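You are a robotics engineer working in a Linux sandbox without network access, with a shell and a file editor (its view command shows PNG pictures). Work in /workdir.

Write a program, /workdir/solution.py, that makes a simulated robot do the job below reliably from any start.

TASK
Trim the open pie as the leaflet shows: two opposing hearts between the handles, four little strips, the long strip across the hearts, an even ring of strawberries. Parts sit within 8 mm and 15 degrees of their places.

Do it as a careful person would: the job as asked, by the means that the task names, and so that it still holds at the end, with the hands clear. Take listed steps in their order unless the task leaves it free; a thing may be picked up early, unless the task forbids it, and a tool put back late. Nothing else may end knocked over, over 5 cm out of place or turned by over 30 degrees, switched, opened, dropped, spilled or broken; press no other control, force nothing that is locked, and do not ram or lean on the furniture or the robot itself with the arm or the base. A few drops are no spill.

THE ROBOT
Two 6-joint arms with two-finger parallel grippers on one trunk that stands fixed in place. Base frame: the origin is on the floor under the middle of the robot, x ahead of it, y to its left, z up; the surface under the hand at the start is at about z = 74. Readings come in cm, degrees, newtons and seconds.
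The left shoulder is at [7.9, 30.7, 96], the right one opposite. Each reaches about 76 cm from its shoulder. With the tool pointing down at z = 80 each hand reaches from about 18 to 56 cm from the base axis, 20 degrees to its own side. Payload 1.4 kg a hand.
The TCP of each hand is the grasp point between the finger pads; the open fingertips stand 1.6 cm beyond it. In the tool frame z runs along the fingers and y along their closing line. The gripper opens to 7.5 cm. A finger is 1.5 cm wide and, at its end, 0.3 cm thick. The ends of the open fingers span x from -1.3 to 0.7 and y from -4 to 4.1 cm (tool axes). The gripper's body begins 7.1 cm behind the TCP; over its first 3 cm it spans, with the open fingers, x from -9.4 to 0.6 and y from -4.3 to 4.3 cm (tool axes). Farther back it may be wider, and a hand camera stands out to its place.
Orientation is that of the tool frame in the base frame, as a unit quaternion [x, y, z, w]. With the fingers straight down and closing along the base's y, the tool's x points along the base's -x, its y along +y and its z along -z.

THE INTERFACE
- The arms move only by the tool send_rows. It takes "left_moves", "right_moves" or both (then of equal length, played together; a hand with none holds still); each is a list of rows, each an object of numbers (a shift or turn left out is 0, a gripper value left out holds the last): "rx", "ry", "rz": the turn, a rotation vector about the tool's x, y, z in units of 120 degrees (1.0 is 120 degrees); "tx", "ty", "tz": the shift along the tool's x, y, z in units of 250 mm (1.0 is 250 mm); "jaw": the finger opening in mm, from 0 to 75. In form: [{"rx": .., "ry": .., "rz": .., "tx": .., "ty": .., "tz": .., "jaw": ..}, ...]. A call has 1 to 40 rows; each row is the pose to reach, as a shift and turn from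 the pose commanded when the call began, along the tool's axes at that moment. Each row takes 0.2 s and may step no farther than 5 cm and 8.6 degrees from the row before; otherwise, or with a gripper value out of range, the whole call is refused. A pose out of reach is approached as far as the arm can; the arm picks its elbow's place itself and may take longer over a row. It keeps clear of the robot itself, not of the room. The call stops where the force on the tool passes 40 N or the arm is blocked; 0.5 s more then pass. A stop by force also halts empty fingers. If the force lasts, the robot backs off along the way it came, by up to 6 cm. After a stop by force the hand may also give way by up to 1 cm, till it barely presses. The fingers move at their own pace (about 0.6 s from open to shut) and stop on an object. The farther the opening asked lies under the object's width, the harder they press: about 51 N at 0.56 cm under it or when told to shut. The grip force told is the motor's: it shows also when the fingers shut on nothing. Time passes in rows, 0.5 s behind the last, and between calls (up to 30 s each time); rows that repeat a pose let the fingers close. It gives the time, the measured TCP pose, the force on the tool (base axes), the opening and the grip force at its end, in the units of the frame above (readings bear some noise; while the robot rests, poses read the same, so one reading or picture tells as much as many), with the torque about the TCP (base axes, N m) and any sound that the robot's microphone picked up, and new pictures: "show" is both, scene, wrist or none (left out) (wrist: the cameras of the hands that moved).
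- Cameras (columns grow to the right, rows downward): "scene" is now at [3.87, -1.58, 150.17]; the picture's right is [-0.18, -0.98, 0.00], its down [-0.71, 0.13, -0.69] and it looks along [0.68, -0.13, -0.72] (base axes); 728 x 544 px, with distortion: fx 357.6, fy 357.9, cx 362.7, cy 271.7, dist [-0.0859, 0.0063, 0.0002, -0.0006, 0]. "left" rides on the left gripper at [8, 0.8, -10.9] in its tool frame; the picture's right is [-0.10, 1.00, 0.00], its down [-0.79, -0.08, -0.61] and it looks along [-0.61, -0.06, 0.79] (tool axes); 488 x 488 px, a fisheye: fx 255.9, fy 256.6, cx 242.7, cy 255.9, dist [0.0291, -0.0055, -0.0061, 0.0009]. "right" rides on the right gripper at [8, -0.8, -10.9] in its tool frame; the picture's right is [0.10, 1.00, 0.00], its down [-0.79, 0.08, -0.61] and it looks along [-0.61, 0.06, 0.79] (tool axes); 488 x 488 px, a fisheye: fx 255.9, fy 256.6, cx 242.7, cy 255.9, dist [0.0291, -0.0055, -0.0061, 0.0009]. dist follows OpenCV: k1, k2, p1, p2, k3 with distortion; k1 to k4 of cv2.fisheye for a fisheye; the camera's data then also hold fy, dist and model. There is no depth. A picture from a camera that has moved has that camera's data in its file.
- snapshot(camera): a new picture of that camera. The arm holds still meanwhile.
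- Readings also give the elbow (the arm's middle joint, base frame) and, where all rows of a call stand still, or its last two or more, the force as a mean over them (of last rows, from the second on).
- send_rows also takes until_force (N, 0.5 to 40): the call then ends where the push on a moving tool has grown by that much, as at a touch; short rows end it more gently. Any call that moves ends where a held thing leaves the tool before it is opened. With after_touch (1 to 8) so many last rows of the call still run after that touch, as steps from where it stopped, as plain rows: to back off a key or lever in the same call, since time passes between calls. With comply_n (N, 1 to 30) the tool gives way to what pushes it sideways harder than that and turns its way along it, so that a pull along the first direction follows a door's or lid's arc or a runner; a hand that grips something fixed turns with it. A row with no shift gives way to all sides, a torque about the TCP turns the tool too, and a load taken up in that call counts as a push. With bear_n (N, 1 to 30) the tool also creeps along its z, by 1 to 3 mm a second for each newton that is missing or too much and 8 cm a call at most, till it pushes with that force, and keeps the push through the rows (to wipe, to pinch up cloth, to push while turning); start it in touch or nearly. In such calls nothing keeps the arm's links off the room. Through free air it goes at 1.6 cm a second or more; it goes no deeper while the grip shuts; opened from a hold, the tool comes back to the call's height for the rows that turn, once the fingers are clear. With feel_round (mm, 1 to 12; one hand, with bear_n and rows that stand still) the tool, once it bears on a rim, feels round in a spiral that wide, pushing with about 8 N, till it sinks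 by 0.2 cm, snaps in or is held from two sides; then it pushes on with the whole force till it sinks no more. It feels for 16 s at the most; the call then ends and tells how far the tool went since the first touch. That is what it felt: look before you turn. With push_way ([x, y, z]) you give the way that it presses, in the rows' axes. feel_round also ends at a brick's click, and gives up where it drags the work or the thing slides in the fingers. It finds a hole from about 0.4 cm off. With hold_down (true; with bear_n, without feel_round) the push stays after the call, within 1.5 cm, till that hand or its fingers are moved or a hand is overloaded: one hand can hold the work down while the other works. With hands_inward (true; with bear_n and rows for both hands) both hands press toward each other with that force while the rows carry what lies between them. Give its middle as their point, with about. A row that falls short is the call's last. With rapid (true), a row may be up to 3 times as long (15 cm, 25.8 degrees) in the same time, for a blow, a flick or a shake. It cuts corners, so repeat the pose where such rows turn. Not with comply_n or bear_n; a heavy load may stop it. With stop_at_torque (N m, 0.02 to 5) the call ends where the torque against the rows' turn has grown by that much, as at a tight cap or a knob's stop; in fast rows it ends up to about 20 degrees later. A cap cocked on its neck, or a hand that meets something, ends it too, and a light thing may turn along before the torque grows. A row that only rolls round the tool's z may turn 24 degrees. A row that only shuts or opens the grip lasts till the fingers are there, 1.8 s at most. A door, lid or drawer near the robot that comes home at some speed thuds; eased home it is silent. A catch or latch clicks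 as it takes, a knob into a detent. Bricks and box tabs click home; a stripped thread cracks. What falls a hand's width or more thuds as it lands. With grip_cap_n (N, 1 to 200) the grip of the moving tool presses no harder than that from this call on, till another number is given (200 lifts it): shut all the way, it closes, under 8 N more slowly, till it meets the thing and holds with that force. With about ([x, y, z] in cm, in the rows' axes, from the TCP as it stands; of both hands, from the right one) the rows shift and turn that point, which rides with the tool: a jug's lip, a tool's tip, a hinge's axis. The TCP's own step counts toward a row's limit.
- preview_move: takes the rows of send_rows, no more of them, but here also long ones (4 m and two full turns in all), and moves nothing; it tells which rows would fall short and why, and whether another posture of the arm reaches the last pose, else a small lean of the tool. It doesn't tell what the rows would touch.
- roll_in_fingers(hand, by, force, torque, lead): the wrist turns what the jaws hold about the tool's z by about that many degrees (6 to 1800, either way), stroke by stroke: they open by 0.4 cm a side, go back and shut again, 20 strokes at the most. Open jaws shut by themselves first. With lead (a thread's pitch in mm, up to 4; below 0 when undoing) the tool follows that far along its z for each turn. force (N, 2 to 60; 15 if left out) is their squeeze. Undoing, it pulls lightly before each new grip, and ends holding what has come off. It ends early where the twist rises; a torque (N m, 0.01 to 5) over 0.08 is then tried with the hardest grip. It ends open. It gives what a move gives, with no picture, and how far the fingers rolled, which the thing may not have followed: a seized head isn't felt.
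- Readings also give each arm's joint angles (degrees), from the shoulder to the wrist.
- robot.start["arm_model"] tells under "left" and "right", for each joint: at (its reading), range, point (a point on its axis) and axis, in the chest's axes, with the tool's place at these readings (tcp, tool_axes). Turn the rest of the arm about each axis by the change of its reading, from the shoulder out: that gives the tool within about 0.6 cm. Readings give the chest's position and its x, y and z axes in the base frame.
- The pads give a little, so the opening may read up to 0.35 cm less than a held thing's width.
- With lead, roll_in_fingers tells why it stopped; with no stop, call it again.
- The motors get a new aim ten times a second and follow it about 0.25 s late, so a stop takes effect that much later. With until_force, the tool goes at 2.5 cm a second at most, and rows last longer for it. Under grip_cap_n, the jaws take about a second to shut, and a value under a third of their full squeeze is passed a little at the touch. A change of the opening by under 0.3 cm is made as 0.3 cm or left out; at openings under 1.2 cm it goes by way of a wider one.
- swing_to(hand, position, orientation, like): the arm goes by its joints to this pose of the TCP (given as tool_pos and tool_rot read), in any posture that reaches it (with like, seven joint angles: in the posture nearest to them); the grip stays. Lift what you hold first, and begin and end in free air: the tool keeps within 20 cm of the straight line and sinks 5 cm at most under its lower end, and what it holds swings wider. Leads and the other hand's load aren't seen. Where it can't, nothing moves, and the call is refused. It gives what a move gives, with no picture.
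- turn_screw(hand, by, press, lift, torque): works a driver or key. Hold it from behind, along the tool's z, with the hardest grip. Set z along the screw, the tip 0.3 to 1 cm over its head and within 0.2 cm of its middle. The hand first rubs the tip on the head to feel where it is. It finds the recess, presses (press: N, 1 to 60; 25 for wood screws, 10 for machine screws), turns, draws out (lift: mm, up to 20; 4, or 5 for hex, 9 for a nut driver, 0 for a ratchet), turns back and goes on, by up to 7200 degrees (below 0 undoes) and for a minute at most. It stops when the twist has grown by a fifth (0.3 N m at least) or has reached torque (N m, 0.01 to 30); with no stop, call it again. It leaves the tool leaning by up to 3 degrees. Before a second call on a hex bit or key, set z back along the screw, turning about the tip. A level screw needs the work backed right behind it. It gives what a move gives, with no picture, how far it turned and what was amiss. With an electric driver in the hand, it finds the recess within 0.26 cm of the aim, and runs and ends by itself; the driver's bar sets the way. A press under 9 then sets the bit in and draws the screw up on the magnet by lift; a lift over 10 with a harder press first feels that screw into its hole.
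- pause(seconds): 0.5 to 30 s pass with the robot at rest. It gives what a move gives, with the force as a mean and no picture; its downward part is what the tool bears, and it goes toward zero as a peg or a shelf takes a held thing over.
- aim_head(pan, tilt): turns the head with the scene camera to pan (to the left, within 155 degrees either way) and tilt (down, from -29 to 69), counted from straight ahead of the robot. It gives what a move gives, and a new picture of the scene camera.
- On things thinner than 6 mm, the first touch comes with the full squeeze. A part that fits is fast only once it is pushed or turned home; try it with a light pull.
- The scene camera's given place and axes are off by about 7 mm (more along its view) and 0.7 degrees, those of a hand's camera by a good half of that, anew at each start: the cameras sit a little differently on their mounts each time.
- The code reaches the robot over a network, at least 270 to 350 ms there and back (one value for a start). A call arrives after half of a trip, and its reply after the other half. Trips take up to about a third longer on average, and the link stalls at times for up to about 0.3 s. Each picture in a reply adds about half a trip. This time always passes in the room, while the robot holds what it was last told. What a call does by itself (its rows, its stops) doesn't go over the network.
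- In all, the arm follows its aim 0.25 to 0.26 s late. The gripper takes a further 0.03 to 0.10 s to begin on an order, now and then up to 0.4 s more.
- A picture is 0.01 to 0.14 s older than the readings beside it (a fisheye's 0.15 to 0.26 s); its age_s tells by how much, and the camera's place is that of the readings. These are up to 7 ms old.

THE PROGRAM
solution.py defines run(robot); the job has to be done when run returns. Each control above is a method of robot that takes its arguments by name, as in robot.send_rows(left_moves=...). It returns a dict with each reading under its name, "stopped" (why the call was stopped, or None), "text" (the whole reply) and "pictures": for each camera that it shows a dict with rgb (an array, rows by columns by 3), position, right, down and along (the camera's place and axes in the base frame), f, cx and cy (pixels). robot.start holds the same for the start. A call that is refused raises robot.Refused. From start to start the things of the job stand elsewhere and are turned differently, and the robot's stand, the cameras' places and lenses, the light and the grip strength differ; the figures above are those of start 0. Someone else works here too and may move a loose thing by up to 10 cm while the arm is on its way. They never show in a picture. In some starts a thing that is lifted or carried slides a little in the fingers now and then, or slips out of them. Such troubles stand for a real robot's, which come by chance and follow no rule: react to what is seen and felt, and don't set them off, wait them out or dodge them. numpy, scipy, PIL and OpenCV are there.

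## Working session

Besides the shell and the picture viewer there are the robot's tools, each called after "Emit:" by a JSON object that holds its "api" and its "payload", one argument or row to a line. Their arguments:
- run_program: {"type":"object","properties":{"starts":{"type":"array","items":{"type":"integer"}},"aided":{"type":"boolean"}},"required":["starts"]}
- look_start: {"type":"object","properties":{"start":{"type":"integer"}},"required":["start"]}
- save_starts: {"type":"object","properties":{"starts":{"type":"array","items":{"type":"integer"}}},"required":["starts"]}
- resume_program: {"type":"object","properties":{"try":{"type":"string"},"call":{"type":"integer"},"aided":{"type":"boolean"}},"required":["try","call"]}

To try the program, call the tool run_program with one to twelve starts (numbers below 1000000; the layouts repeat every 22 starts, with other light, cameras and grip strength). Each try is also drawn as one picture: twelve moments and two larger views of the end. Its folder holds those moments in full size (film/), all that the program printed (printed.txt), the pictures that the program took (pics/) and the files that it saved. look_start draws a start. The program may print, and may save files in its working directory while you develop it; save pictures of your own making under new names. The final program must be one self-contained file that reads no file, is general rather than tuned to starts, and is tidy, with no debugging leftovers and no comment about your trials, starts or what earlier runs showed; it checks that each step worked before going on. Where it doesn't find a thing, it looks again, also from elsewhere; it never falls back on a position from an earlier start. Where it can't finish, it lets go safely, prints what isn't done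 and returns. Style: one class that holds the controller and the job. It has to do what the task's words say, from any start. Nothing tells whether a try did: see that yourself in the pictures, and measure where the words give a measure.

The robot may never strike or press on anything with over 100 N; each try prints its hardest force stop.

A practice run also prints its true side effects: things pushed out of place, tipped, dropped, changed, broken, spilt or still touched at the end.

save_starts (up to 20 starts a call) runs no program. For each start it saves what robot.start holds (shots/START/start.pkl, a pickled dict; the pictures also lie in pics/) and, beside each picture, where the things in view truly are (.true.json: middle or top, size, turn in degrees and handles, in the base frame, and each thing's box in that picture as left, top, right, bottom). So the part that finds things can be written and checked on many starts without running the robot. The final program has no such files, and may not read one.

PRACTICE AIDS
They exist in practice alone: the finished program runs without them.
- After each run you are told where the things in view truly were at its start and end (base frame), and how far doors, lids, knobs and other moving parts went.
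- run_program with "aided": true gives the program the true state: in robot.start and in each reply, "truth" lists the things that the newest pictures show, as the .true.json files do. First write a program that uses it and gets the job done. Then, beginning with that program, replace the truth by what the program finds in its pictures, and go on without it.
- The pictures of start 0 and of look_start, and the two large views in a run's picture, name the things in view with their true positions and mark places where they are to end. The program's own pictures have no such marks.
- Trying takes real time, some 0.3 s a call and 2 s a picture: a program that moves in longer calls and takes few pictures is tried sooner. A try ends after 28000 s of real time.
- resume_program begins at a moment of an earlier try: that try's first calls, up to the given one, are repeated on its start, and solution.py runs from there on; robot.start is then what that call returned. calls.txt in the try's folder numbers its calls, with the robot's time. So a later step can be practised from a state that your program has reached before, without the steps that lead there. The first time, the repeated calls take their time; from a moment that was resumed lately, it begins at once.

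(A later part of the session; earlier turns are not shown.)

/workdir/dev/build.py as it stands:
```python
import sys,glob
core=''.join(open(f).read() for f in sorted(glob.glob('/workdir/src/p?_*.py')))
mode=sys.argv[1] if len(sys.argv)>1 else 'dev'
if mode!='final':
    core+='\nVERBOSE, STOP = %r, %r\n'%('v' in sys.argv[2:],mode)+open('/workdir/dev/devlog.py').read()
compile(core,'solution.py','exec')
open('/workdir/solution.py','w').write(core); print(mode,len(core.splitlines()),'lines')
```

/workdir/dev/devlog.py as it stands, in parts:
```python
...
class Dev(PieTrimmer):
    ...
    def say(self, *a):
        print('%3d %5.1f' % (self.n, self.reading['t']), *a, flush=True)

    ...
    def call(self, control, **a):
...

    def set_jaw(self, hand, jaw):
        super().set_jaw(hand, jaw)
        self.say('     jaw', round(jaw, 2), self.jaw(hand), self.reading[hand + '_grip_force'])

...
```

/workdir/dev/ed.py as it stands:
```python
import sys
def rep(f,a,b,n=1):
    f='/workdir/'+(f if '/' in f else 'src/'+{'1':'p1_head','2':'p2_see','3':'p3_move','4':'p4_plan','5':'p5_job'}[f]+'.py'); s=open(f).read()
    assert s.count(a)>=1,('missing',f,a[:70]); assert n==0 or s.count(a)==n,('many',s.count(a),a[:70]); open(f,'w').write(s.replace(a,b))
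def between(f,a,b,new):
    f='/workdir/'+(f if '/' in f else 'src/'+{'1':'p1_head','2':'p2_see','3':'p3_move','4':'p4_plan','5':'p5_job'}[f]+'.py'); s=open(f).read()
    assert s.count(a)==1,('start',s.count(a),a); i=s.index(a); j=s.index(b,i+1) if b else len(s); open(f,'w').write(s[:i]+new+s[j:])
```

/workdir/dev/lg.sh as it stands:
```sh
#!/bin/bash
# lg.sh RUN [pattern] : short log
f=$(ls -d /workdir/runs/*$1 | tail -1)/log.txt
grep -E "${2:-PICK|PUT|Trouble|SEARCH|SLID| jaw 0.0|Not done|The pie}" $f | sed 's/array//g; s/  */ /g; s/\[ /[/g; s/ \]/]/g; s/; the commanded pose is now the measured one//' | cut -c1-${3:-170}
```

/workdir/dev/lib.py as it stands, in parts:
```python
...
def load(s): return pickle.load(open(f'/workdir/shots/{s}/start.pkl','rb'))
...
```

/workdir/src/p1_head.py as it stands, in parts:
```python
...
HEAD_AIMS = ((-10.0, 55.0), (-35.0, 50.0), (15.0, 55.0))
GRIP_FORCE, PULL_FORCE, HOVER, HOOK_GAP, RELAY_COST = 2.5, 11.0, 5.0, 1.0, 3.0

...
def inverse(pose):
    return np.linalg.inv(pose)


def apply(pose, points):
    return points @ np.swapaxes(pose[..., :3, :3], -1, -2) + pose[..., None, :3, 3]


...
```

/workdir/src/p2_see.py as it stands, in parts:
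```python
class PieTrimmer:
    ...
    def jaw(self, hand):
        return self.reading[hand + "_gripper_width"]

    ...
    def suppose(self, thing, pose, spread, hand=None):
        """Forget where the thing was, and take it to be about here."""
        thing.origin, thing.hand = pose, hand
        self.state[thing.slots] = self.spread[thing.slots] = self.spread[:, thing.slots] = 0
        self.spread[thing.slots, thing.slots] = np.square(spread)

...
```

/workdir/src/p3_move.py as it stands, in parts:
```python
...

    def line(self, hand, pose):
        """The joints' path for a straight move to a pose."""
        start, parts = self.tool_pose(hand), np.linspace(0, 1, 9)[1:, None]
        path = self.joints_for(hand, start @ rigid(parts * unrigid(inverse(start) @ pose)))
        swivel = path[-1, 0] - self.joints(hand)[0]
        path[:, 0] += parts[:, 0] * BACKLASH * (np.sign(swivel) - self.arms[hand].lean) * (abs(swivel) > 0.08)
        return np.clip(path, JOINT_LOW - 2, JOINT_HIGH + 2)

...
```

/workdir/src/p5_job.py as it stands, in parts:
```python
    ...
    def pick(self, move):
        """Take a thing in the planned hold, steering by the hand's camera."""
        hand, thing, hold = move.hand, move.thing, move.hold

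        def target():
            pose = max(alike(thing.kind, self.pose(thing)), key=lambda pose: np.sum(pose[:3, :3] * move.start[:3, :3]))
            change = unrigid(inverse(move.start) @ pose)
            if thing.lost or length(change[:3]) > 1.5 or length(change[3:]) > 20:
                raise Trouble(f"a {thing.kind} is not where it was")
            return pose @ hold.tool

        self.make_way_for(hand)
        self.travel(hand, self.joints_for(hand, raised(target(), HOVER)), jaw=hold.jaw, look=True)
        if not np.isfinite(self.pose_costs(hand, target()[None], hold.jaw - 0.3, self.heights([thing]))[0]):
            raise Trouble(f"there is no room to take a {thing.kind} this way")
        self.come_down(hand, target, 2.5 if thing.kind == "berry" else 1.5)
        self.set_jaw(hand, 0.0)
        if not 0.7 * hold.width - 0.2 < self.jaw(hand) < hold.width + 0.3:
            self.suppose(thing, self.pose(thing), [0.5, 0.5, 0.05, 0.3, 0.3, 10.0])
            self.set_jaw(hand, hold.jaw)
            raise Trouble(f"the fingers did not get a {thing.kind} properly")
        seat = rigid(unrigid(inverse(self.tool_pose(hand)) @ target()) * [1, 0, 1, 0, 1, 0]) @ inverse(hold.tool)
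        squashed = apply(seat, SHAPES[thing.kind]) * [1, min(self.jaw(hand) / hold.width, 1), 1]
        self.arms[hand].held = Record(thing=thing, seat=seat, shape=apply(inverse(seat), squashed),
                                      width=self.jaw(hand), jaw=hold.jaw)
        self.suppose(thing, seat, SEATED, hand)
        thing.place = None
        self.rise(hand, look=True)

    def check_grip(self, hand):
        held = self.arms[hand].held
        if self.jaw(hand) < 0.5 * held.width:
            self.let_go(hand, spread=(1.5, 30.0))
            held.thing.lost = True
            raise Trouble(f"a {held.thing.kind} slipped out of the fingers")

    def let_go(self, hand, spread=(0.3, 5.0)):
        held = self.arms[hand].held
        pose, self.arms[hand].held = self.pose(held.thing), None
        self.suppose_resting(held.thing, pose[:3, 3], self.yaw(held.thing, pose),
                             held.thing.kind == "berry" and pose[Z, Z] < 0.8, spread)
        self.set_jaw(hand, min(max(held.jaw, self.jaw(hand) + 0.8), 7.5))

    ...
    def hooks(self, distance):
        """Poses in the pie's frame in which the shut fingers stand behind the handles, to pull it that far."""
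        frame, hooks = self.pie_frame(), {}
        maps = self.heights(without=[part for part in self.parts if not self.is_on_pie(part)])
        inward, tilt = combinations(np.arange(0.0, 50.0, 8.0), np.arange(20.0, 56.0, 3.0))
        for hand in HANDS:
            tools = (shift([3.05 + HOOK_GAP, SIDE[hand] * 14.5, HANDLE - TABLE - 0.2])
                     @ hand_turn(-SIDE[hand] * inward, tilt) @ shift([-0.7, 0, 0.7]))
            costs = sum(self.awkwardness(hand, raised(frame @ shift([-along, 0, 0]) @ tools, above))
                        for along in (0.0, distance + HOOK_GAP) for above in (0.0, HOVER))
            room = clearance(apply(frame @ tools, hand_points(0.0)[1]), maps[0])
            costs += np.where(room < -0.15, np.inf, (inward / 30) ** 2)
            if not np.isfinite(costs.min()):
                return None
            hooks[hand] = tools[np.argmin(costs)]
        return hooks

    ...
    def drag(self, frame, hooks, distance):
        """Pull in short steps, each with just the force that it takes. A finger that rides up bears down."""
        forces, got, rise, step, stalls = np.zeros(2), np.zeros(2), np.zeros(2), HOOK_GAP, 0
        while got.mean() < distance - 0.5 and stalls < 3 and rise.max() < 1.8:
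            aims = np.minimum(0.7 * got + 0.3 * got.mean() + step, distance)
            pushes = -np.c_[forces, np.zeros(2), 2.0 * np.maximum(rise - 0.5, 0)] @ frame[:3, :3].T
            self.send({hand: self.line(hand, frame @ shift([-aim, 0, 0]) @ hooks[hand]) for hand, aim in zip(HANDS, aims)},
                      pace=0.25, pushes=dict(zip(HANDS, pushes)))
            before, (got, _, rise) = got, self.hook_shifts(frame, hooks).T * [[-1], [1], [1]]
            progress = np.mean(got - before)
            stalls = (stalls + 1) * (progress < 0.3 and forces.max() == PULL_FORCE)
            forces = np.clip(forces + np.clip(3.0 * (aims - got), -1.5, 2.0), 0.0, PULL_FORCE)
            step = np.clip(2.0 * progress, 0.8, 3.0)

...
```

```bash
cd /workdir; cat > dev/gf.py <<'E'
import pickle,sys,glob
for tag in sys.argv[1:]:
    C=pickle.load(open(sorted(glob.glob('/workdir/runs/*'+tag))[-1]+'/calls.pkl','rb'))
    for h in ('left','right'):
        seq=[]
        for c in C+[None]:
            if c and c['r'][h+'_grip_force']>0.4 and c['r'][h+'_gripper_width']>0.15: seq.append((c['n'],c['r'][h+'_gripper_width'],c['r'][h+'_grip_force']))
            elif seq: print(tag,h[0],seq[0][0],' '.join('%.2f/%.1f'%s[1:] for s in seq[:8])); seq=[]
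E
python dev/gf.py 016_start0 016_start5; dev/lg.sh 016_start0 "PICK|PUT|Trouble|SLID|loaded" 200 | sed -n 1,48p
```

```text
016_start0 l 86 4.15/1.6
016_start0 l 95 3.84/4.5 3.84/4.6 3.84/4.4 3.84/3.9 3.84/4.4 3.84/4.3 3.84/4.6
016_start0 l 122 3.64/11.4 3.67/6.4 3.67/5.7 3.67/6.5 3.67/6.6 3.67/6.2
016_start0 l 174 3.43/1.8 3.06/5.7 3.06/6.3 3.06/6.1 3.06/5.6 3.06/5.9 3.06/5.9
016_start0 l 186 1.22/3.2 1.22/3.2 1.22/3.3 1.22/3.3 1.22/3.4
016_start0 r 22 2.65/1.8 2.65/1.8 2.65/2.1 2.65/1.7 2.65/2.4
016_start0 r 110 4.08/1.5 4.08/1.6 4.08/1.5 4.08/2.0 4.08/1.9
016_start0 r 140 3.88/4.3 3.84/3.4 3.84/3.3 3.84/4.0 3.84/3.4 3.84/3.5
016_start0 r 152 3.09/4.9 3.09/5.2 3.09/5.6 3.09/5.1 3.09/5.5
016_start0 r 163 3.43/1.5 2.75/6.2 2.82/6.7 2.82/5.7 2.86/5.7
016_start0 r 199 0.31/32.2
016_start0 r 213 0.48/2.2
016_start0 r 228 0.34/17.8
016_start5 l 37 4.05/1.6
016_start5 r 24 3.71/4.0 3.71/4.2 3.71/4.9 3.71/4.3 3.71/4.3 3.71/4.2
016_start5 r 50 3.77/3.2 3.77/3.4 3.77/3.5 3.77/3.5 3.77/3.2 3.77/3.3
016_start5 r 62 3.74/3.4 3.77/3.5 3.77/3.7 3.77/4.2 3.77/3.8 3.77/3.6 3.77/3.7
016_start5 r 74 3.16/3.7 3.13/3.4 3.13/3.4 3.13/3.5 3.13/3.0 3.13/3.3
016_start5 r 87 3.30/1.4 3.30/1.9 3.30/1.6 3.30/1.7 3.30/2.2 3.30/2.5
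016_start5 r 99 0.58/20.1
016_start5 r 104 4.96/0.6
016_start5 r 108 3.06/4.9 3.06/4.0 3.06/3.9 3.06/4.2 3.06/4.7
016_start5 r 119 0.41/51.6
016_start5 r 137 3.20/2.2 3.20/3.0 3.20/2.4 3.20/2.8 3.20/3.2 3.20/2.8 3.20/2.4 3.20/2.2
 18 74.9 PICK berry14 right cost 0.3 at [36.44 -20.6 75.71] to [38. -40.5 75.7] tilt 2/2 w 2.7 jaw 4.1 q [16. 38. 94. 52. -0. 2.]
 28 104.9 PUT berry14 seen [38. -40.51 75.7] yaw -15 off [-0. -0.01 0.] true [37.3, -41.1, 75.7] yaw -117.0 tilt 0
 28 104.9 SLIDE 21.0 [62.15 -14.85 74.] 89.35076722755197
 40 141.6 loaded (([66.77, -0.59, 78.47]), ([-0.5, -0.8, 0.7, 0.6, 0.1, -0.3]), ([0., 0., 0.])) (([66.38, -29.49, 77.71]), ([-0.3, -1.4, 1.4, -0.4, 0.4, -0.2]), ([0., 0., 0.]))
 41 143.6 loaded (([66.33, -0.56, 78.69]), ([-0.8, -0.4, 0.2, 3. , 0.7, -0.6]), ([-1.4, 0. , 0.])) (([66.17, -29.57, 77.96]), ([0.4, -0.8, 0.5, 3.1, 0.1, 0.2]), ([-1.2, 0. , 0.]))
 42 145.7 loaded (([66.19, -0.63, 78.6]), ([-1.2, 1.4, 0.7, 3.9, 2.2, -0.6]), ([-3.4, 0. , -0.4])) (([66.02, -29.57, 78.05]), ([0.5, -0.3, 0.2, 5. , -0.7, -0.2]), ([-3.2, 0. , 0.]))
 43 147.7 loaded (([65.93, -0.69, 78.72]), ([-1.6, 0.3, 1.2, 5.4, 2.6, -0.5]), ([-5.3, 0.1, -0.2])) (([65.82, -29.59, 78.11]), ([0.5, 0.1, 1.5, 6.6, -0.8, 0.4]), ([-5.2, 0.1, 0.]))
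 44 149.8 loaded (([65.62, -0.78, 78.8]), ([-1.9, 0.8, 1.3, 6.7, 3.1, -0.6]), ([-6.8, 0.1, -0.4])) (([65.4 , -29.61, 78.11]), ([0.5, 0.6, 1.6, 8. , -0.9, 0.4]), ([-7.1, 0.1, 0.]))
 45 151.8 loaded (([65.21, -0.94, 78.84]), ([-2. , 1. , 2. , 7.2, 3.3, -1.]), ([-8.2, 0.1, -0.6])) (([64.74, -29.63, 78.06]), ([0.5, 0.8, 2. , 8.3, -1.1, 0.3]), ([-8.4, 0.1, 0.]))
 46 154.1 loaded (([64.39, -1.05, 78.88]), ([-2.1, 1.2, 2.2, 7.4, 3.4, -1.1]), ([-9.3, 0.1, -0.7])) (([63.92, -29.67, 78.21]), ([0.6, 1.1, 2.1, 8. , -1.3, 0.2]), ([-8.8, 0.1, 0.]))
 47 156.3 loaded (([63.04, -1.12, 79.]), ([-2.3, 1.5, 2.4, 8. , 3.5, -0.9]), ([-10.1, 0.1, -0.8])) (([62.67, -29.7 , 78.37]), ([0.6, 1.2, 2.8, 8.3, -1.3, -0.1]), ([-9.5, 0.1, -0.]))
 48 159.0 loaded (([60.58, -1.29, 79.1]), ([-2.3, 1.9, 2.3, 9.1, 3.9, -1.1]), ([-11. , 0.1, -1.])) (([60.3 , -29.73, 78.39]), ([0.6, 1.9, 2.6, 9.8, -1.5, 0.5]), ([-10.6, 0.1, -0.4]))
 49 161.6 loaded (([57.61, -1.41, 79.15]), ([-2.2, 2.1, 2.4, 9. , 4. , -1.]), ([-11. , 0.1, -1.2])) (([57.44, -29.76, 78.5]), ([0.6, 2.1, 2.9, 9.9, -1.7, 0.4]), ([-11. , 0.1, -0.4]))
 50 164.3 loaded (([54.73, -1.46, 79.14]), ([-2.2, 1.9, 2.4, 9.7, 4.1, -1.2]), ([-11. , 0.1, -1.3])) (([54.78, -29.8 , 78.55]), ([0.7, 2.1, 3.3, 10.2, -1.9, 0.5]), ([-11. , 0.1, -0.6]))
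 51 166.9 loaded (([51.89, -1.5 , 79.23]), ([-2.1, 1.9, 2.6, 9.3, 4.4, -1.2]), ([-11. , 0.1, -1.3])) (([52.22, -29.81, 78.56]), ([0.7, 2.2, 3. , 11.2, -2. , 0.5]), ([-11. , 0.1, -0.7]))
 52 169.5 loaded (([48.45, -1.8 , 79.31]), ([-1.5, 2.5, 2.1, 8.8, 4.3, -1.]), ([-11. , 0.1, -1.5])) (([50.15, -29.88, 78.75]), ([0.7, 2. , 3.6, 11.9, -2.3, 0.5]), ([-11. , 0.1, -0.7]))
Trouble: stopped in row 10 (right hand): the arm was blocked (hand on something outside)
 58 184.9 SLIDE 5.0 [46.57 -15.2 74.] 85.55715487997048
 69 211.0 loaded (([52.16, -1.15, 77.75]), ([-0.5, -1. , 0.6, 0.1, 0.1, -0.1]), ([0., 0., 0.])) (([49.7 , -29.9 , 77.68]), ([0.3, -0.9, 0.5, -0.3, 0.6, 0.2]), ([0., 0., 0.]))
 70 213.0 loaded (([51.97, -1.19, 77.89]), ([-1. , -0.8, 0.7, 2.9, 1.5, -0.5]), ([-1.3, 0.1, -0.])) (([49.56, -29.93, 77.83]), ([0.3, -0.9, 1. , 2.1, 0.2, -0.3]), ([-0.9, 0.1, -0.]))
 71 215.1 loaded (([51.82, -1.19, 77.86]), ([-1.2, 1.4, 0.7, 3.5, 2.6, -0.5]), ([-3.3, 0.3, -0.])) (([49.45, -29.9 , 77.79]), ([0.2, 1.5, 0.5, 4.1, -0.6, -0.1]), ([-2.9, 0.2, -0.]))
 72 217.2 loaded (([51.68, -1.11, 77.91]), ([-1.6, -0.1, 1.3, 5.4, 3.5, -0.5]), ([-5.2, 0.4, -0.])) (([49.3 , -29.92, 77.73]), ([0.2, 1.6, 2. , 5.7, -0.7, 0.4]), ([-4.9, 0.4, -0.]))
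 73 219.2 loaded (([50.91, -1.11, 78.01]), ([-1.8, 0.6, 1.4, 5.9, 3.9, -0.4]), ([-7.2, 0.6, -0.])) (([48.82, -29.91, 77.89]), ([0.3, 0.5, 2.2, 7. , -1. , 0.3]), ([-6.8, 0.6, -0.]))
 74 221.3 loaded (([49.9, -1. , 78.3]), ([-1.9, 0.8, 1.6, 5.6, 3.5, -0.7]), ([-7.3, 0.6, -0.])) (([47.84, -29.92, 78.01]), ([0.3, 0.9, 2.4, 7.3, -1.1, 0.2]), ([-7.8, 0.6, -0.]))
 75 223.8 loaded (([48.29, -0.84, 78.42]), ([-2.1, 1.1, 2.1, 6. , 3.9, -0.9]), ([-7.9, 0.6, -0.5])) (([46.31, -29.94, 78.12]), ([0.7, 1.4, 2.4, 9. , -1.4, 0.4]), ([-8.7, 0.7, -0.1]))
 76 226.0 loaded (([46.96, -0.78, 78.69]), ([-2.1, 1.6, 2.5, 6.2, 4.8, -1.2]), ([-8.9, 0.7, -0.8])) (([44.65, -30.01, 78.32]), ([0.9, 2.1, 3.1, 9.4, -1.9, 0.3]), ([-10.3, 0.8, -0.4]))
 81 237.2 SLID [42.42 -14.91 74.] 84.95622996232429 False 
 81 237.2 PICK heart1 left cost 1.3 at [52.55 17.41 75.21] to [42.67 -12.03 78.7] tilt 27/26 w 4.23 jaw 5.6 q [-12. 46. 78. 36. 16. 32.]
Trouble: stopped in row 6 (left hand): the held thing left the tool
Trouble: a heart slipped out of the fingers
 90 262.7 PICK heart0 left cost 3.9 at [55.89 26.22 75.21] to [31. 8.5 74.4] tilt 9/10 w 4.23 jaw 5.6 q [-2. 62. 45. 70. -7. -57.]
103 300.2 PUT heart0 seen [31.11 8.54 74.4] yaw -29 off [0.11 0.04 0.] true [30.0, 8.1, 74.4] yaw -29.0 tilt 0
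103 300.2 PICK heart0 right cost 0.4 at [31.11 8.54 74.4] to [42.68 -12.04 78.7] tilt 2/2 w 4.23 jaw 5.6 q [60. 58. 54. 68. -3. -47.]
116 342.3 PUT heart0 seen [42.76 -12.18 78.71] yaw -95 off [0.08 -0.13 0.01] miss 1 0.17 1 true [41.8, -12.6, 78.7] yaw -94.0 tilt 0
116 342.3 PICK heart1 left cost 4.7 at [52.21 17.44 75.22] to [31. 5. 74.4] tilt 6/6 w 4.23 jaw 5.6 q [-13. 61. 47. 72. -5. -62.]
129 386.2 PUT heart1 seen [31.01 4.98 74.4] yaw 134 off [0.01 -0.02 0.] true [29.9, 4.4, 74.4] yaw 134.0 tilt 0
129 386.2 PICK heart1 right cost 1.4 at [31.01 4.98 74.4] to [42.16 -17.82 78.7] tilt 2/2 w 4.23 jaw 5.6 q [59. 56. 59. 68. -0. -31.]
Trouble: a heart is not where it was
135 410.4 PICK heart1 right cost 2.4 at [30.02 -2.01 74.41] to [42.16 -17.82 78.7] tilt 2/2 w 4.23 jaw 5.6 q [55. 44. 83. 56. 0. -37.]
147 440.1 PUT heart1 seen [42. -17.83 78.72] yaw 85 off [-0.15 -0.01 0.02] miss 0 0.16 1 true [41.1, -18.2, 78.7] yaw 86.0 tilt 0
147 440.1 PICK little_strip2 right cost 2.6 at [43.61 15.62 75.19] to [47.51 -12.61 78.7] tilt 34/34 w 3.6 jaw 5.0 q [47. 66. 40. 49. -21. -32.]
158 471.0 PUT little_strip2 seen [47.46 -12.6 78.71] yaw -66 off [-0.05 0.01 0.01] miss 4 0.06 0 true [46.5, -12.9, 78.7] yaw -65.0 tilt 0
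158 471.0 PICK little_strip5 right cost 3.1 at [43.28 21.35 75.18] to [47.03 -18.1 78.7] tilt 39/38 w 3.6 jaw 5.0 q [54. 68. 40. 35. -1. -0.]
169 503.6 PUT little_strip5 seen [46.97 -18.06 78.67] yaw -124 off [-0.06 0.05 -0.03] miss 2 0.08 0 true [46.0, -18.4, 78.7] yaw -123.0 tilt 0
169 503.6 PICK little_strip3 left cost 2.0 at [45.75 29.57 75.2] to [37.8 -11.77 78.7] tilt 21/22 w 3.6 jaw 5.0 q [-4. 39. 89. 52. -21. -82.]
182 544.0 PUT little_strip3 seen [37.79 -11.9 78.71] yaw -124 off [-0.01 -0.13 0.01] miss 5 0.14 0 true [36.9, -12.4, 78.7] yaw -123.0 tilt 0
182 544.0 PICK little_strip4 left cost 2.0 at [45.03 24.95 75.2] to [37.33 -17.24 78.7] tilt 34/34 w 1.4 jaw 2.8 q [-8. 27. 118. 3. -1. -4.]
192 573.6 PUT little_strip4 seen [37.34 -17.44 78.71] yaw -66 off [0.01 -0.2 0.01] miss 3 0.22 1 true [36.4, -18.0, 78.7] yaw -66.0 tilt 0
```

```bash
cd /workdir; cat > /tmp/e.py <<'E'
import sys; sys.path.insert(0,'/workdir/dev')
from ed import *
rep('1','GRIP_FORCE, PULL_FORCE, HOVER, HOOK_GAP, RELAY_COST = 2.5, 11.0, 5.0, 1.0, 3.0','GRIP_FORCE, PULL_FORCE, HOVER, HOOK_GAP, RELAY_COST = 4.0, 10.5, 5.0, 1.0, 3.0')
between('3','    def set_jaw(','    def line(','''    def set_jaw(self, hand, *openings):
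        rows = [{"jaw": 10.0 * min(jaw, 7.5)} for jaw in (*openings, openings[-1])]
        self.call("send_rows", **{hand + "_moves": rows}, show="none")

    def grip_force(self, hand):
        return self.reading[hand + "_grip_force"]

    def pinch(self, hand, kind, width):
        """Shut the fingers just so far under a soft thing's width that they hold it lightly."""
        give = 0.17 if kind == "berry" else 0.1 * width + 0.07
        aim = width - give
        for _ in range(3):
            self.set_jaw(hand, aim + 0.45, aim)
            excess = self.grip_force(hand) / GRIP_FORCE - 1
            if -0.4 < excess < 0.55:
                return True
            aim += 0.7 * give * min(excess, 1.5)
        return False

''')
between('5','        self.set_jaw(hand, 0.0)\n        if not 0.7','            self.suppose(thing, self.pose','''        if not self.pinch(hand, thing.kind, hold.width):
''')
rep('5','''shape=apply(inverse(seat), squashed),
                                      width=self.jaw(hand), jaw=hold.jaw)''','''shape=apply(inverse(seat), squashed), jaw=hold.jaw)''')
rep('5','        if self.jaw(hand) < 0.5 * held.width:','        if self.grip_force(hand) < 0.2 * GRIP_FORCE:')
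rep('5','self.set_jaw(hand, min(max(held.jaw, self.jaw(hand) + 0.8), 7.5))','self.set_jaw(hand, self.jaw(hand) + 0.4, held.jaw)')
rep('5','np.arange(20.0, 56.0, 3.0))','np.arange(38.0, 56.0, 3.0))')
rep('5','step = np.clip(2.0 * progress, 0.8, 3.0)','step = np.clip(2.0 * progress, 0.8, 2.0)')
rep('dev/devlog.py','''    def set_jaw(self, hand, jaw):
        super().set_jaw(hand, jaw)
        self.say('     jaw', round(jaw, 2), self.jaw(hand), self.reading[hand + '_grip_force'])''','''    def set_jaw(self, hand, *jaw):
        super().set_jaw(hand, *jaw)
        self.say('     jaw' if jaw[0] <= jaw[-1] else '     grip', round(jaw[-1], 2), self.jaw(hand), self.reading[hand + '_grip_force'])''')
rep('dev/lg.sh','| jaw 0.0|','| grip |')
E
python /tmp/e.py && python dev/build.py dev; dev/lg.sh 016_start5 "." 150 | sed -n '/^137/,/Traceback/p'
```

```text
dev 1522 lines
137 440.0 jaw 0.0 3.2 2.2
138 442.7 look right pick 0.0s cam [-0. -0. 0. -0. -0.01 0.] seen 1 held True [-0.01 -0. -0.25 -2.44 46.88 1.82]
139 448.2 look right put 0.3s cam [0.03 0.04 -0.1 0.13 -0.17 -0.07] seen 4 -pie -little_strip4 held False [0. 0. 0. 0. 0. 0.]
Trouble: the pie is not where it was
140 452.9 look right put 0.2s cam [-0.11 0.13 -0.16 0.21 -0.15 -0.41] seen 4 -heart1 held False [0. 0. 0. 0. 0. 0.]
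141 456.5 look right put 0.3s cam [0.05 -0.05 0.05 -0.08 0.09 0.14] seen 2 -heart0 -little_strip2 -little_strip5 held False [0. 0. 0. 0. 0. 0.]
142 459.9 look right put 0.4s cam [0.02 -0.01 0.06 -0.23 -0.06 -0.01] seen 2 held False [0. 0. 0. 0. 0. 0.]
143 463.4 look right put 0.3s cam [0.01 0. -0.01 0.13 0.14 0.06] seen 2 held False [0. 0. 0. 0. 0. 0.]
147 474.7 settled [1.52 -1.77 2.06]
148 476.4 jaw 5.0 5.0 0.2
149 479.1 look right put 0.5s cam [-0.02 -0.02 -0.02 0.06 -0.01 -0.01] seen 6 +heart0 +heart1 +little_strip2 +little_strip4
149 479.1 PUT little_strip3 UNSEEN [39.58 -31.87 74.4] yaw -12 off [1.58 -1.87 0.] true [39.2, -33.1, 74.4] yaw -9.0 tilt 90
149 479.1 SEARCH pie
Traceback (most recent call last):
```

Emit:
{"api": "run_program", "payload": {
  "starts": [0,1,3,5],
  "aided": true
}}

```text
start 0: the program ran to its end; ended at 1503 s after 585 calls; force stops 0; side effects: tart heart0 broken; tart band broken; tart berry5 broken; tart berry8 broken; picture: runs/017_start0/film.png
truly, at the start (base frame, cm): thick pastry heart middle [54.6, 26.0, 75.2], turned 99.0 degrees; thick pastry heart middle [51.4, 17.1, 75.2], turned -90.0 degrees; little pastry strip middle [44.4, 29.2, 75.2], turned -12.0 degrees; little pastry strip middle [43.7, 24.5, 75.2], turned -4.0 degrees; little pastry strip middle [42.0, 20.9, 75.2], turned -34.0 degrees; little pastry strip middle [42.4, 15.2, 75.2], turned -4.0 degrees; long pastry strip middle [45.2, 9.7, 75.2], turned -6.0 degrees; hulled strawberry middle [68.6, -54.0, 75.7], turned 51.0 degrees; hulled strawberry middle [37.2, -33.3, 75.7], turned -60.0 degrees; hulled strawberry middle [72.6, -48.3, 75.7], turned 127.0 degrees; hulled strawberry middle [49.0, -51.1, 76.5], turned 86.0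 degrees; hulled strawberry middle [28.8, -32.9, 75.7], turned -19.0 degrees; hulled strawberry middle [48.7, -64.0, 75.7], turned 172.0 degrees; hulled strawberry middle [54.9, -43.3, 76.5], turned 178.0 degrees; hulled strawberry middle [71.7, -61.1, 75.7], turned 73.0 degrees; hulled strawberry middle [35.6, -21.1, 75.7], turned -87.0 degrees
truly, at the end (base frame, cm): thick pastry heart middle [42.7, -20.0, 78.7], turned 95.0 degrees; thick pastry heart middle [42.2, -14.3, 78.7], turned -87.0 degrees; little pastry strip middle [46.8, -14.1, 78.7], turned -56.0 degrees; little pastry strip middle [37.8, -20.4, 78.7], turned -56.0 degrees; little pastry strip middle [37.1, -14.7, 78.7], turned -113.0 degrees; little pastry strip middle [47.5, -19.1, 78.7], turned -114.0 degrees; long pastry strip middle [42.3, -16.6, 79.5], turned 95.0 degrees; hulled strawberry middle [68.6, -54.0, 75.7], turned 51.0 degrees; hulled strawberry middle [47.2, -9.0, 80.0], turned 37.0 degrees; hulled strawberry middle [72.6, -48.3, 75.7], turned 127.0 degrees; hulled strawberry middle [51.2, -18.9, 80.0], turned 109.0 degrees; hulled strawberry middle [50.5, -13.5, 80.0], turned 46.0 degrees; hulled strawberry middle [49.2, -24.3, 80.0], turned -66.0 degrees; hulled strawberry middle [56.7, -43.4, 76.5], turned -171.0 degrees; hulled strawberry middle [71.7, -61.1, 75.7], turned 73.0 degrees; hulled strawberry middle [37.4, -40.9, 75.7], turned -119.0 degrees
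t properly
Trouble: the fingers did not get a long strip properly
Trouble: the fingers did not get a long strip properly
Trouble: the fingers did not get a long strip properly
Trouble: the fingers did not get a berry properly
Trouble: a berry is not where it was
Trouble: the fingers did not get a berry properly
Trouble: a berry is not where it was
Trouble: the fingers did not get a berry properly
Trouble: the fingers did not get a berry properly
Trouble: the fingers did not get a berry properly
Trouble: the fingers did not get a berry properly
Trouble: the fingers did not get a berry properly
Trouble: the fingers did not get a berry properly
Trouble: the fingers did not get a berry properly
Trouble: the fingers did not get a berry properly
Trouble: the fingers did not get a berry properly
Trouble: a berry slipped out of the fingers
Traceback (most recent call last):
real 1362 s, cpu 80 s

start 1: the program ran to its end; ended at 1044 s after 388 calls; force stops 0; side effects: tart heart0 broken; tart berry4 broken; picture: runs/017_start1/film.png
truly, at the start (base frame, cm): thick pastry heart middle [54.3, 27.8, 75.2], turned -75.0 degrees; thick pastry heart middle [55.4, 21.5, 75.2], turned -158.0 degrees; little pastry strip middle [45.0, 24.9, 75.2], turned -137.0 degrees; little pastry strip middle [47.2, 22.3, 75.2], turned 27.0 degrees; little pastry strip middle [49.1, 18.0, 75.2], turned 19.0 degrees; little pastry strip middle [49.8, 13.9, 75.2], turned -122.0 degrees; long pastry strip middle [56.3, 10.5, 75.2], turned 25.0 degrees; hulled strawberry middle [48.8, -30.0, 75.2], turned 46.0 degrees; hulled strawberry middle [68.8, -54.7, 75.7], turned 19.0 degrees; hulled strawberry middle [36.8, -33.7, 75.7], turned -103.0 degrees; hulled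 strawberry middle [73.7, -33.9, 75.7], turned -175.0 degrees; hulled strawberry middle [42.0, -33.0, 75.7], turned -153.0 degrees; hulled strawberry middle [37.5, -26.4, 75.7], turned -39.0 degrees; hulled strawberry middle [51.6, -44.1, 76.5], turned 76.0 degrees; hulled strawberry middle [38.9, -47.5, 75.7], turned 132.0 degrees; hulled strawberry middle [69.2, -35.5, 75.2], turned -89.0 degrees
truly, at the end (base frame, cm): thick pastry heart middle [43.2, -12.6, 78.7], turned -92.0 degrees; thick pastry heart middle [42.2, -18.1, 78.7], turned 85.0 degrees; little pastry strip middle [37.7, -12.2, 78.7], turned -125.0 degrees; little pastry strip middle [37.4, -17.5, 78.7], turned -66.0 degrees; little pastry strip middle [47.6, -13.2, 78.7], turned -66.0 degrees; little pastry strip middle [47.0, -18.6, 78.7], turned -123.0 degrees; long pastry strip middle [42.5, -15.4, 79.5], turned -96.0 degrees; hulled strawberry middle [31.2, -47.0, 75.2], turned 120.0 degrees; hulled strawberry middle [68.8, -54.7, 75.7], turned 19.0 degrees; hulled strawberry middle [43.8, -6.4, 80.0], turned 131.0 degrees; hulled strawberry middle [73.7, -33.9, 75.7], turned -175.0 degrees; hulled strawberry middle [41.7, -24.3, 80.0], turned -161.0 degrees; hulled strawberry middle [50.7, -19.1, 80.0], turned -91.0 degrees; hulled strawberry middle [48.1, -8.5, 80.0], turned 175.0 degrees; hulled strawberry middle [47.3, -23.2, 80.0], turned 81.0 degrees; hulled strawberry middle [69.2, -35.5, 75.2], turned -89.0 degrees
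Trouble: the fingers did not get a berry properly
Trouble: the fingers did not get a berry properly
Trouble: stopped in row 9 (right hand): the arm was blocked (hand on something outside); the commanded pose is
Trouble: the fingers did not get a little strip properly
Trouble: a berry is not where it was
Traceback (most recent call last):
real 970 s, cpu 52 s

start 3: the program ran to its end; ended at 531 s after 179 calls; force stops 0; side effects: tart heart1 broken; picture: runs/017_start3/film.png
truly, at the start (base frame, cm): thick pastry heart middle [57.8, 35.4, 75.2], turned -117.0 degrees; thick pastry heart middle [55.0, 27.5, 75.2], turned -101.0 degrees; little pastry strip middle [50.5, 40.6, 75.2], turned -23.0 degrees; little pastry strip middle [48.9, 36.2, 75.2], turned -15.0 degrees; little pastry strip middle [47.4, 31.7, 75.2], turned -23.0 degrees; little pastry strip middle [45.8, 27.3, 75.2], turned -15.0 degrees; long pastry strip middle [45.5, 20.7, 75.2], turned 133.0 degrees; hulled strawberry middle [52.1, -44.5, 76.5], turned -139.0 degrees; hulled strawberry middle [71.8, -39.6, 75.7], turned 129.0 degrees; hulled strawberry middle [64.5, -40.4, 76.5], turned -166.0 degrees; hulled strawberry middle [72.3, -29.7, 75.7], turned -141.0 degrees; hulled strawberry middle [28.1, -29.7, 75.7], turned -14.0 degrees; hulled strawberry middle [49.7, -51.3, 75.7], turned -38.0 degrees; hulled strawberry middle [38.8, -46.8, 75.7], turned -65.0 degrees; hulled strawberry middle [61.2, -33.6, 76.5], turned -80.0 degrees; hulled strawberry middle [35.5, -38.4, 75.7], turned -142.0 degrees
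truly, at the end (base frame, cm): thick pastry heart middle [43.7, -2.5, 78.7], turned -90.0 degrees; thick pastry heart middle [29.9, 8.5, 74.4], turned 163.0 degrees; little pastry strip middle [50.5, 40.6, 75.2], turned -23.0 degrees; little pastry strip middle [48.9, 36.2, 75.2], turned -15.0 degrees; little pastry strip middle [47.4, 31.7, 75.2], turned -23.0 degrees; little pastry strip middle [45.8, 27.3, 75.2], turned -15.0 degrees; long pastry strip middle [45.5, 20.7, 75.2], turned 133.0 degrees; hulled strawberry middle [52.1, -44.5, 76.5], turned -139.0 degrees; hulled strawberry middle [71.8, -39.6, 75.7], turned 129.0 degrees; hulled strawberry middle [64.5, -40.4, 76.5], turned -166.0 degrees; hulled strawberry middle [72.3, -29.7, 75.7], turned -141.0 degrees; hulled strawberry middle [28.1, -29.7, 75.7], turned -14.0 degrees; hulled strawberry middle [49.7, -51.3, 75.7], turned -38.0 degrees; hulled strawberry middle [38.8, -46.8, 75.7], turned -65.0 degrees; hulled strawberry middle [61.2, -33.6, 76.5], turned -80.0 degrees; hulled strawberry middle [35.5, -38.4, 75.7], turned -142.0 degrees
Trouble: stopped in row 8 (right hand): the arm was blocked (hand on something outside); the commanded pose is
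Trouble: a heart is not where it was
Trouble: the fingers did not get a heart properly
Trouble: the fingers did not get a heart properly
Trouble: the fingers did not get a heart properly
Trouble: the fingers did not get a heart properly
Trouble: a heart is not where it was
Trouble: a heart is not where it was
Traceback (most recent call last):
real 411 s, cpu 21 s

start 5: the program ran to its end; ended at 566 s after 195 calls; force stops 0; side effects: tart heart0 broken; tart bit1 broken; picture: runs/017_start5/film.png
truly, at the start (base frame, cm): thick pastry heart middle [48.6, 7.5, 75.2], turned 11.0 degrees; thick pastry heart middle [44.6, -1.0, 75.2], turned 46.0 degrees; little pastry strip middle [39.4, 11.7, 75.2], turned -13.0 degrees; little pastry strip middle [38.7, 7.1, 75.2], turned -5.0 degrees; little pastry strip middle [37.9, 2.4, 75.2], turned -13.0 degrees; little pastry strip middle [37.1, -2.2, 75.2], turned -5.0 degrees; long pastry strip middle [38.7, -9.4, 75.2], turned -13.0 degrees; hulled strawberry middle [55.0, -69.5, 76.5], turned -40.0 degrees; hulled strawberry middle [64.1, -60.5, 75.7], turned 109.0 degrees; hulled strawberry middle [26.5, -46.2, 75.7], turned -25.0 degrees; hulled strawberry middle [44.4, -78.7, 75.7], turned 143.0 degrees; hulled strawberry middle [64.6, -77.1, 75.7], turned -73.0 degrees; hulled strawberry middle [73.1, -50.6, 75.7], turned -103.0 degrees; hulled strawberry middle [24.8, -59.4, 75.7], turned 127.0 degrees; hulled strawberry middle [56.2, -60.9, 76.5], turned -114.0 degrees; hulled strawberry middle [37.7, -39.3, 75.7], turned 112.0 degrees
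truly, at the end (base frame, cm): thick pastry heart middle [56.2, -32.8, 78.7], turned 87.0 degrees; thick pastry heart middle [56.1, -27.1, 78.7], turned -91.0 degrees; little pastry strip middle [51.3, -27.2, 78.7], turned -119.0 degrees; little pastry strip middle [51.7, -32.6, 78.7], turned -60.0 degrees; little pastry strip middle [60.6, -32.7, 78.7], turned -119.0 degrees; little pastry strip middle [61.0, -27.3, 78.7], turned -60.0 degrees; long pastry strip middle [38.6, -9.3, 75.2], turned -13.0 degrees; hulled strawberry middle [55.0, -69.5, 76.5], turned -40.0 degrees; hulled strawberry middle [64.1, -60.5, 75.7], turned 109.0 degrees; hulled strawberry middle [26.5, -46.2, 75.7], turned -25.0 degrees; hulled strawberry middle [44.4, -78.7, 75.7], turned 143.0 degrees; hulled strawberry middle [64.6, -77.1, 75.7], turned -73.0 degrees; hulled strawberry middle [24.8, -59.4, 75.7], turned 127.0 degrees; hulled strawberry middle [56.2, -60.9, 76.5], turned -114.0 degrees; hulled strawberry middle [37.7, -39.3, 75.7], turned 112.0 degrees; hulled strawberry middle [42.9, -65.7, 76.5], turned 23.0 degrees
Trouble: the pie is not where it was
Trouble: the fingers did not get a little strip properly
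Trouble: the fingers did not get a little strip properly
Trouble: a little strip is not where it was
Traceback (most recent call last):
real 489 s, cpu 29 s
```

```bash
cd /workdir; for s in 0 1 3 5; do echo == $s; dev/lg.sh 017_start$s "PICK| grip " | awk '/PICK/{for(i=1;i<=NF;i++) if($i=="w") w=$(i+1); printf "\n%s %s w%s:", $1,$4,w; next} {printf " %s>%s/%s", $4,$5,$6}' | sed 's/little_strip/ls/; s/long_strip/L/' | tr '\n' ';' | cut -c1-2300; echo; done
```

```text
== 0
;18 berry14 w2.7: 2.53>2.58/3.7;59 berry12 w2.7: 2.53>2.55/7.0 2.62>2.55/7.3 2.72>2.75/0.5;71 berry12 w2.7: 2.53>2.55/6.9 2.62>2.55/7.3 2.71>2.75/0.5;81 berry12 w2.7: 2.53>2.52/7.5 2.63>2.69/2.8;133 heart0 w4.23: 3.74>3.57/7.3 4.02>4.01/2.3 3.88>3.81/3.9;154 heart0 w4.23: 3.74>3.64/7.0 4.0>3.98/0.1 3.66>3.6/0.0;164 heart0 w4.23: 3.74>3.71/2.2 3.58>3.54/0.0 3.24>3.06/5.0;177 heart1 w4.23: 3.74>3.64/7.0 4.0>3.84/3.6;193 heart1 w4.23: 3.74>3.64/7.4 4.03>3.91/3.2;216 heart0 w4.23: 3.74>3.74/0.1 3.4>3.43/0.3 3.08>2.99/6.9;228 heart0 w4.23: 3.74>3.77/0.0 3.39>3.3/2.7;242 heart1 w4.23: 3.74>3.6/6.6 3.96>3.88/3.6;258 ls2 w3.6: 3.17>3.16/4.4;271 ls3 w1.4: 1.19>1.22/3.7;287 ls4 w1.4: 1.19>1.16/6.7 1.29>1.29/2.2 1.22>1.22/3.1;309 ls5 w3.6: 3.17>3.16/4.2;325 L6 w1.1: 0.92>1.19/0.0 0.79>0.82/0.8 0.69>0.78/0.1;339 L6 w1.1: 0.92>0.99/0.1 0.8>0.71/0.2 0.68>0.65/1.4;350 L6 w1.1: 0.92>0.92/0.1 0.8>0.85/0.1 0.67>0.71/0.0;359 L6 w1.1: 0.92>0.82/0.1 0.8>0.88/0.1 0.67>0.65/3.3;374 berry14 w2.7: 2.53>2.48/7.8 2.64>2.62/1.8 2.58>2.52/6.6;385 berry10 w2.7: 2.53>2.58/3.5;401 berry11 w2.7: 2.53>2.52/7.1 2.62>2.65/2.5;417 berry9 w2.7:;420 berry14 w2.7: 2.53>2.55/0.0 2.41>2.35/0.0 2.29>2.28/1.1;433 berry9 w2.7:;435 berry8 w2.7: 2.53>2.58/4.9;456 berry14 w2.7: 2.53>2.52/0.1 2.41>2.41/0.0 2.29>2.28/0.2;468 berry12 w2.7: 2.53>2.55/7.5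 2.63>2.69/2.5;486 berry9 w2.7: 2.53>2.52/7.4 2.63>2.55/6.3 2.7>2.69/1.6;498 berry14 w2.7: 2.53>2.52/0.0 2.41>2.38/0.1 2.29>2.28/0.2;509 berry8 w2.7: 2.53>2.48/0.0 2.41>2.38/0.3 2.3>2.35/2.2;522 berry8 w2.55: 2.38>2.31/0.1 2.26>2.31/0.1 2.15>2.18/0.0;533 berry8 w2.55: 2.38>2.38/0.1 2.26>2.24/0.3 2.15>2.14/0.1;544 berry8 w2.55: 2.38>2.35/0.1 2.26>2.28/0.5 2.16>2.14/0.6;555 berry8 w2.55: 2.38>2.35/0.1 2.26>2.31/0.0 2.14>2.18/0.1;564 berry8 w2.55: 2.38>2.38/0.2 2.27>2.24/0.0 2.15>2.14/0.1;572 berry8 w2.55: 2.38>2.41/2.8;581 berry14 w2.7:

== 1
;18 berry8 w2.7: 2.53>2.62/6.2 2.6>2.62/0.1 2.48>2.48/0.0;26 berry10 w2.7: 2.53>2.59/4.9;38 berry16 w2.7: 2.53>2.59/4.2;48 berry8 w2.7: 2.53>2.48/0.0 2.41>2.38/0.1 2.29>2.2/7.2;119 heart0 w4.23: 3.74>3.74/1.9 3.56>3.6/2.9;134 heart1 w4.23: 3.74>3.71/4.7;150 ls2 w1.4: 1.19>1.08/7.6 1.32>1.33/1.3 1.22>1.26/2.0;161 ls5 w1.4: 1.19>1.23/3.6;177 ls2 w1.4: 1.19>1.26/2.3 1.13>1.23/3.0;197 ls2 w1.4: 1.19>1.26/3.0;207 ls3 w3.6: 3.17>3.18/3.9;224 ls4 w1.4: 1.19>1.23/3.0;240 L6 w1.1: 0.92>0.94/4.1;257 berry14 w2.7: 2.53>2.62/4.4;274 berry10 w2.7: 2.53>2.59/5.9;289 berry13 w2.7: 2.53>2.59/5.9;303 berry7 w2.7: 2.53>2.59/4.6;318 berry11 w2.7: 2.53>2.59/4.7;336 berry8 w2.7: 2.53>2.62/4.7;351 berry14 w2.7: 2.53>2.62/4.8;368 berry14 w2.55: 2.38>2.52/10.2 2.56>2.62/4.5;384 berry13 w2.7:

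== 3
;77 heart0 w4.23:;79 heart0 w4.23: 3.74>4.03/2.3 3.59>3.38/8.9 4.01>3.98/0.8;87 heart1 w5.0: 4.43>4.3/3.8;102 heart0 w4.23: 3.74>3.74/1.2 3.5>3.52/2.7;115 heart0 w4.23: 3.74>3.71/0.7 3.45>3.47/0.5 3.15>3.1/0.6;131 heart0 w4.23: 3.74>3.7/0.0 3.39>3.39/0.1 3.06>3.07/0.1;143 heart0 w4.23: 3.74>3.7/0.1 3.4>3.41/1.1 3.15>3.14/1.3;151 heart0 w4.23:;171 heart0 w4.23:

== 5
;19 heart1 w4.23: 3.74>3.64/5.1;35 heart0 w4.23: 3.74>3.74/0.0 3.39>3.33/2.9;55 heart0 w4.23: 3.74>3.67/3.8;79 heart0 w4.23: 3.74>3.67/4.5;95 heart0 w4.23: 3.74>3.71/3.9;111 ls5 w3.6: 3.17>3.06/4.2;126 ls4 w3.6: 3.17>3.2/2.5;137 ls3 w1.4: 1.19>1.05/8.6 1.36>1.36/0.0 1.21>1.22/2.3;146 ls2 w3.6: 3.17>3.09/3.4;161 ls3 w1.4: 1.19>1.09/5.7;179 ls3 w1.4: 1.19>1.19/0.1 1.05>1.09/0.1 0.9>0.99/0.1;190 ls3 w1.4:
```

```bash
cd /workdir; python - <<'E'
import pickle
C=pickle.load(open('runs/017_start0/calls.pkl','rb'))
for c in C[137:141]+C[157:163]:
    r=c['r']; T=[t for t in r.get('truth') or [] if 'heart' in t['name']]
    print(c['n'],r['t'],r['left_gripper_width'],r['left_grip_force'],r['right_gripper_width'],r['right_grip_force'],[ (t['centre'],t['size'],t['yaw'],t['tilt']) for t in T])
print(C[159]['r']['text'][:900]); print(T[:1])
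E
dev/lg.sh 017_start0 "." 160 | sed -n '/^133 .*PICK/,/^177 .*PICK/p' | grep -v look
```

```text
138 379.4 5.64 0.0 0.0 39.3 [([54.6, 26.0, 75.2], [5.0, 4.2, 0.8], 99.0, 0), ([51.4, 17.1, 75.2], [5.0, 4.2, 0.8], -90.0, 0)]
139 381.6 5.64 0.0 0.0 38.8 [([54.6, 25.9, 75.2], [5.0, 4.2, 0.8], 99.0, 0), ([51.4, 17.1, 75.2], [5.0, 4.2, 0.8], -90.0, 0)]
140 383.4 5.64 0.1 0.0 39.0 [([54.6, 25.9, 75.2], [5.0, 4.2, 0.8], 99.0, 0), ([51.4, 17.1, 75.2], [5.0, 4.2, 0.8], -90.0, 0)]
141 384.8 3.57 7.3 0.0 39.2 [([54.7, 26.0, 75.2], [5.0, 4.2, 0.8], 99.0, 0), ([51.4, 17.1, 75.2], [5.0, 4.2, 0.8], -90.0, 0)]
158 435.6 5.64 0.0 5.64 0.0 [([42.1, -19.6, 78.7], [5.0, 4.2, 0.8], 97.0, 0), ([51.4, 17.1, 75.2], [5.0, 4.2, 0.8], -90.0, 0)]
159 437.7 5.64 0.1 5.64 0.0 [([42.1, -19.6, 78.7], [5.0, 4.2, 0.8], 97.0, 0), ([51.4, 17.1, 75.2], [5.0, 4.2, 0.8], -90.0, 0)]
160 439.5 5.64 0.0 3.64 7.0 [([42.0, -19.5, 78.7], [5.0, 4.2, 0.8], 97.0, 0), ([51.4, 17.1, 75.2], [5.0, 4.2, 0.8], -90.0, 0)]
161 441.2 5.64 0.1 3.98 0.1 [([42.0, -19.5, 78.7], [5.0, 4.2, 0.8], 97.0, 0), ([51.4, 17.1, 75.2], [5.0, 4.2, 0.8], -90.0, 0)]
162 442.6 5.64 0.1 3.6 0.0 [([42.0, -19.5, 78.7], [5.0, 4.2, 0.8], 96.0, 0), ([51.4, 17.1, 75.2], [5.0, 4.2, 0.8], -90.0, 0)]
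163 444.0 5.64 0.0 5.64 0.0 [([42.0, -19.5, 78.7], [5.0, 4.2, 0.8], 96.0, 0), ([51.4, 17.1, 75.2], [5.0, 4.2, 0.8], -90.0, 0)]
t: 439.5
left_tool_pos: [17.02, 51.13, 99.34]
left_tool_rot: [-0.514, 0.857, 0.009, 0.021]
left_ft_force: [2.6, 1.3, 1.0]
left_mean force: [1.64, 1.86, 0.83]
left_wrist_torque: [0.06, 0.0, 0.03]
left_gripper_width: 5.64
left_grip_force: 0.0
left_joint angles: [-62.6, -0.2, 0.0, 101.3, 76.2, 89.5, -0.7]
left_elbow: [6.89, 31.7, 122.38]
right_tool_pos: [41.74, -18.96, 79.98]
right_tool_rot: [-0.446, 0.894, -0.005, -0.035]
right_ft_force: [1.7, -0.3, 0.5]
right_mean force: [1.77, 0.14, 1.46]
right_wrist_torque: [0.03, 0.04, -0.01]
right_gripper_width: 3.64
right_grip_force: 7.0
right_joint angles: [21.1, 43.5, 0.0, 87.3, 53.1, 90.9, -31.9]
right_elbow: [24.8, -22.7, 115.09]
right joints allow a turn about the tool's z of: [150.0, -80.0]
chest position: [-0.01, 0.01, 95.99]
chest axes: [[1.0, 0.0, 0.0], [0.0, 1.0, 0.0], [0.0, 0.0, 1.0]]
head pan, tilt: [-10.1, 54.9]
stops so far: 2
stopped i
[{'name': 'thick pastry heart', 'centre': [42.0, -19.5, 78.7], 'size': [5.0, 4.2, 0.8], 'yaw': 96.0, 'tilt': 0, 'foot_top_z': [78.3, 79.1]}]
133 365.3 PICK heart0 left cost 2.7 at [55.8 26.19 75.21] to [43.33 -19.66 78.7] tilt 42/42 w 4.23 jaw 5.6 q [2. 44. 90. 14. 27. 31.]
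140 383.4 settled [-0.02 -0.05 0.11]
141 384.8 STOPPED stopped in row 3 (left hand): the held thing left the tool
141 384.8 grip 3.74 3.57 7.3
142 386.5 STOPPED stopped in row 3 (left hand): the held thing left the tool
142 386.5 grip 4.02 4.01 2.3
143 388.3 grip 3.88 3.81 3.9
152 412.0 settled [-0.71 0.75 1.01]
153 413.6 jaw 5.63 5.61 0.1
154 416.4 PUT heart0 seen [42.89 -19.13 78.75] yaw 97 off [-0.44 0.53 0.05] miss 0 0.62 2 true [42.1, -19.6, 78.7] yaw 97.0 tilt 0
154 416.4 PICK heart0 right cost 0.1 at [42.89 -19.13 78.75] to [43.29 -19.6 78.7] tilt 2/2 w 4.23 jaw 5.6 q [21. 44. 73. 67. 0. -32.]
159 437.7 settled [0. 0.01 -0.1]
160 439.5 STOPPED stopped in row 3 (right hand): the held thing left the tool
160 439.5 grip 3.74 3.64 7.0
161 441.2 STOPPED stopped in row 3 (right hand): the held thing left the tool
161 441.2 grip 4.0 3.98 0.1
162 442.6 STOPPED stopped in row 3 (right hand): the held thing left the tool
162 442.6 grip 3.66 3.6 0.0
163 444.0 jaw 5.63 5.64 0.0
Trouble: the fingers did not get a heart properly
164 446.6 PICK heart0 right cost 1.1 at [42.82 -19.1 78.69] to [43.28 -19.59 78.7] tilt 2/2 w 4.23 jaw 5.6 q [21. 44. 73. 67. 1. -29.]
172 463.7 settled [-0.19 -0.17 -0.01]
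173 465.4 STOPPED stopped in row 3 (right hand): the held thing left the tool
173 465.4 grip 3.74 3.71 2.2
174 467.0 STOPPED stopped in row 3 (right hand): the held thing left the tool
174 467.0 grip 3.58 3.54 0.0
175 468.4 STOPPED stopped in row 3 (right hand): the held thing left the tool
175 468.4 grip 3.24 3.06 5.0
177 472.6 jaw 5.63 5.61 0.1
Trouble: a heart slipped out of the fingers
177 472.6 PICK heart1 left cost 3.7 at [52.46 17.5 75.22] to [34.5 5. 74.4] tilt 7/6 w 4.23 jaw 5.6 q [-13. 61. 47. 71. -4. -60.]
```

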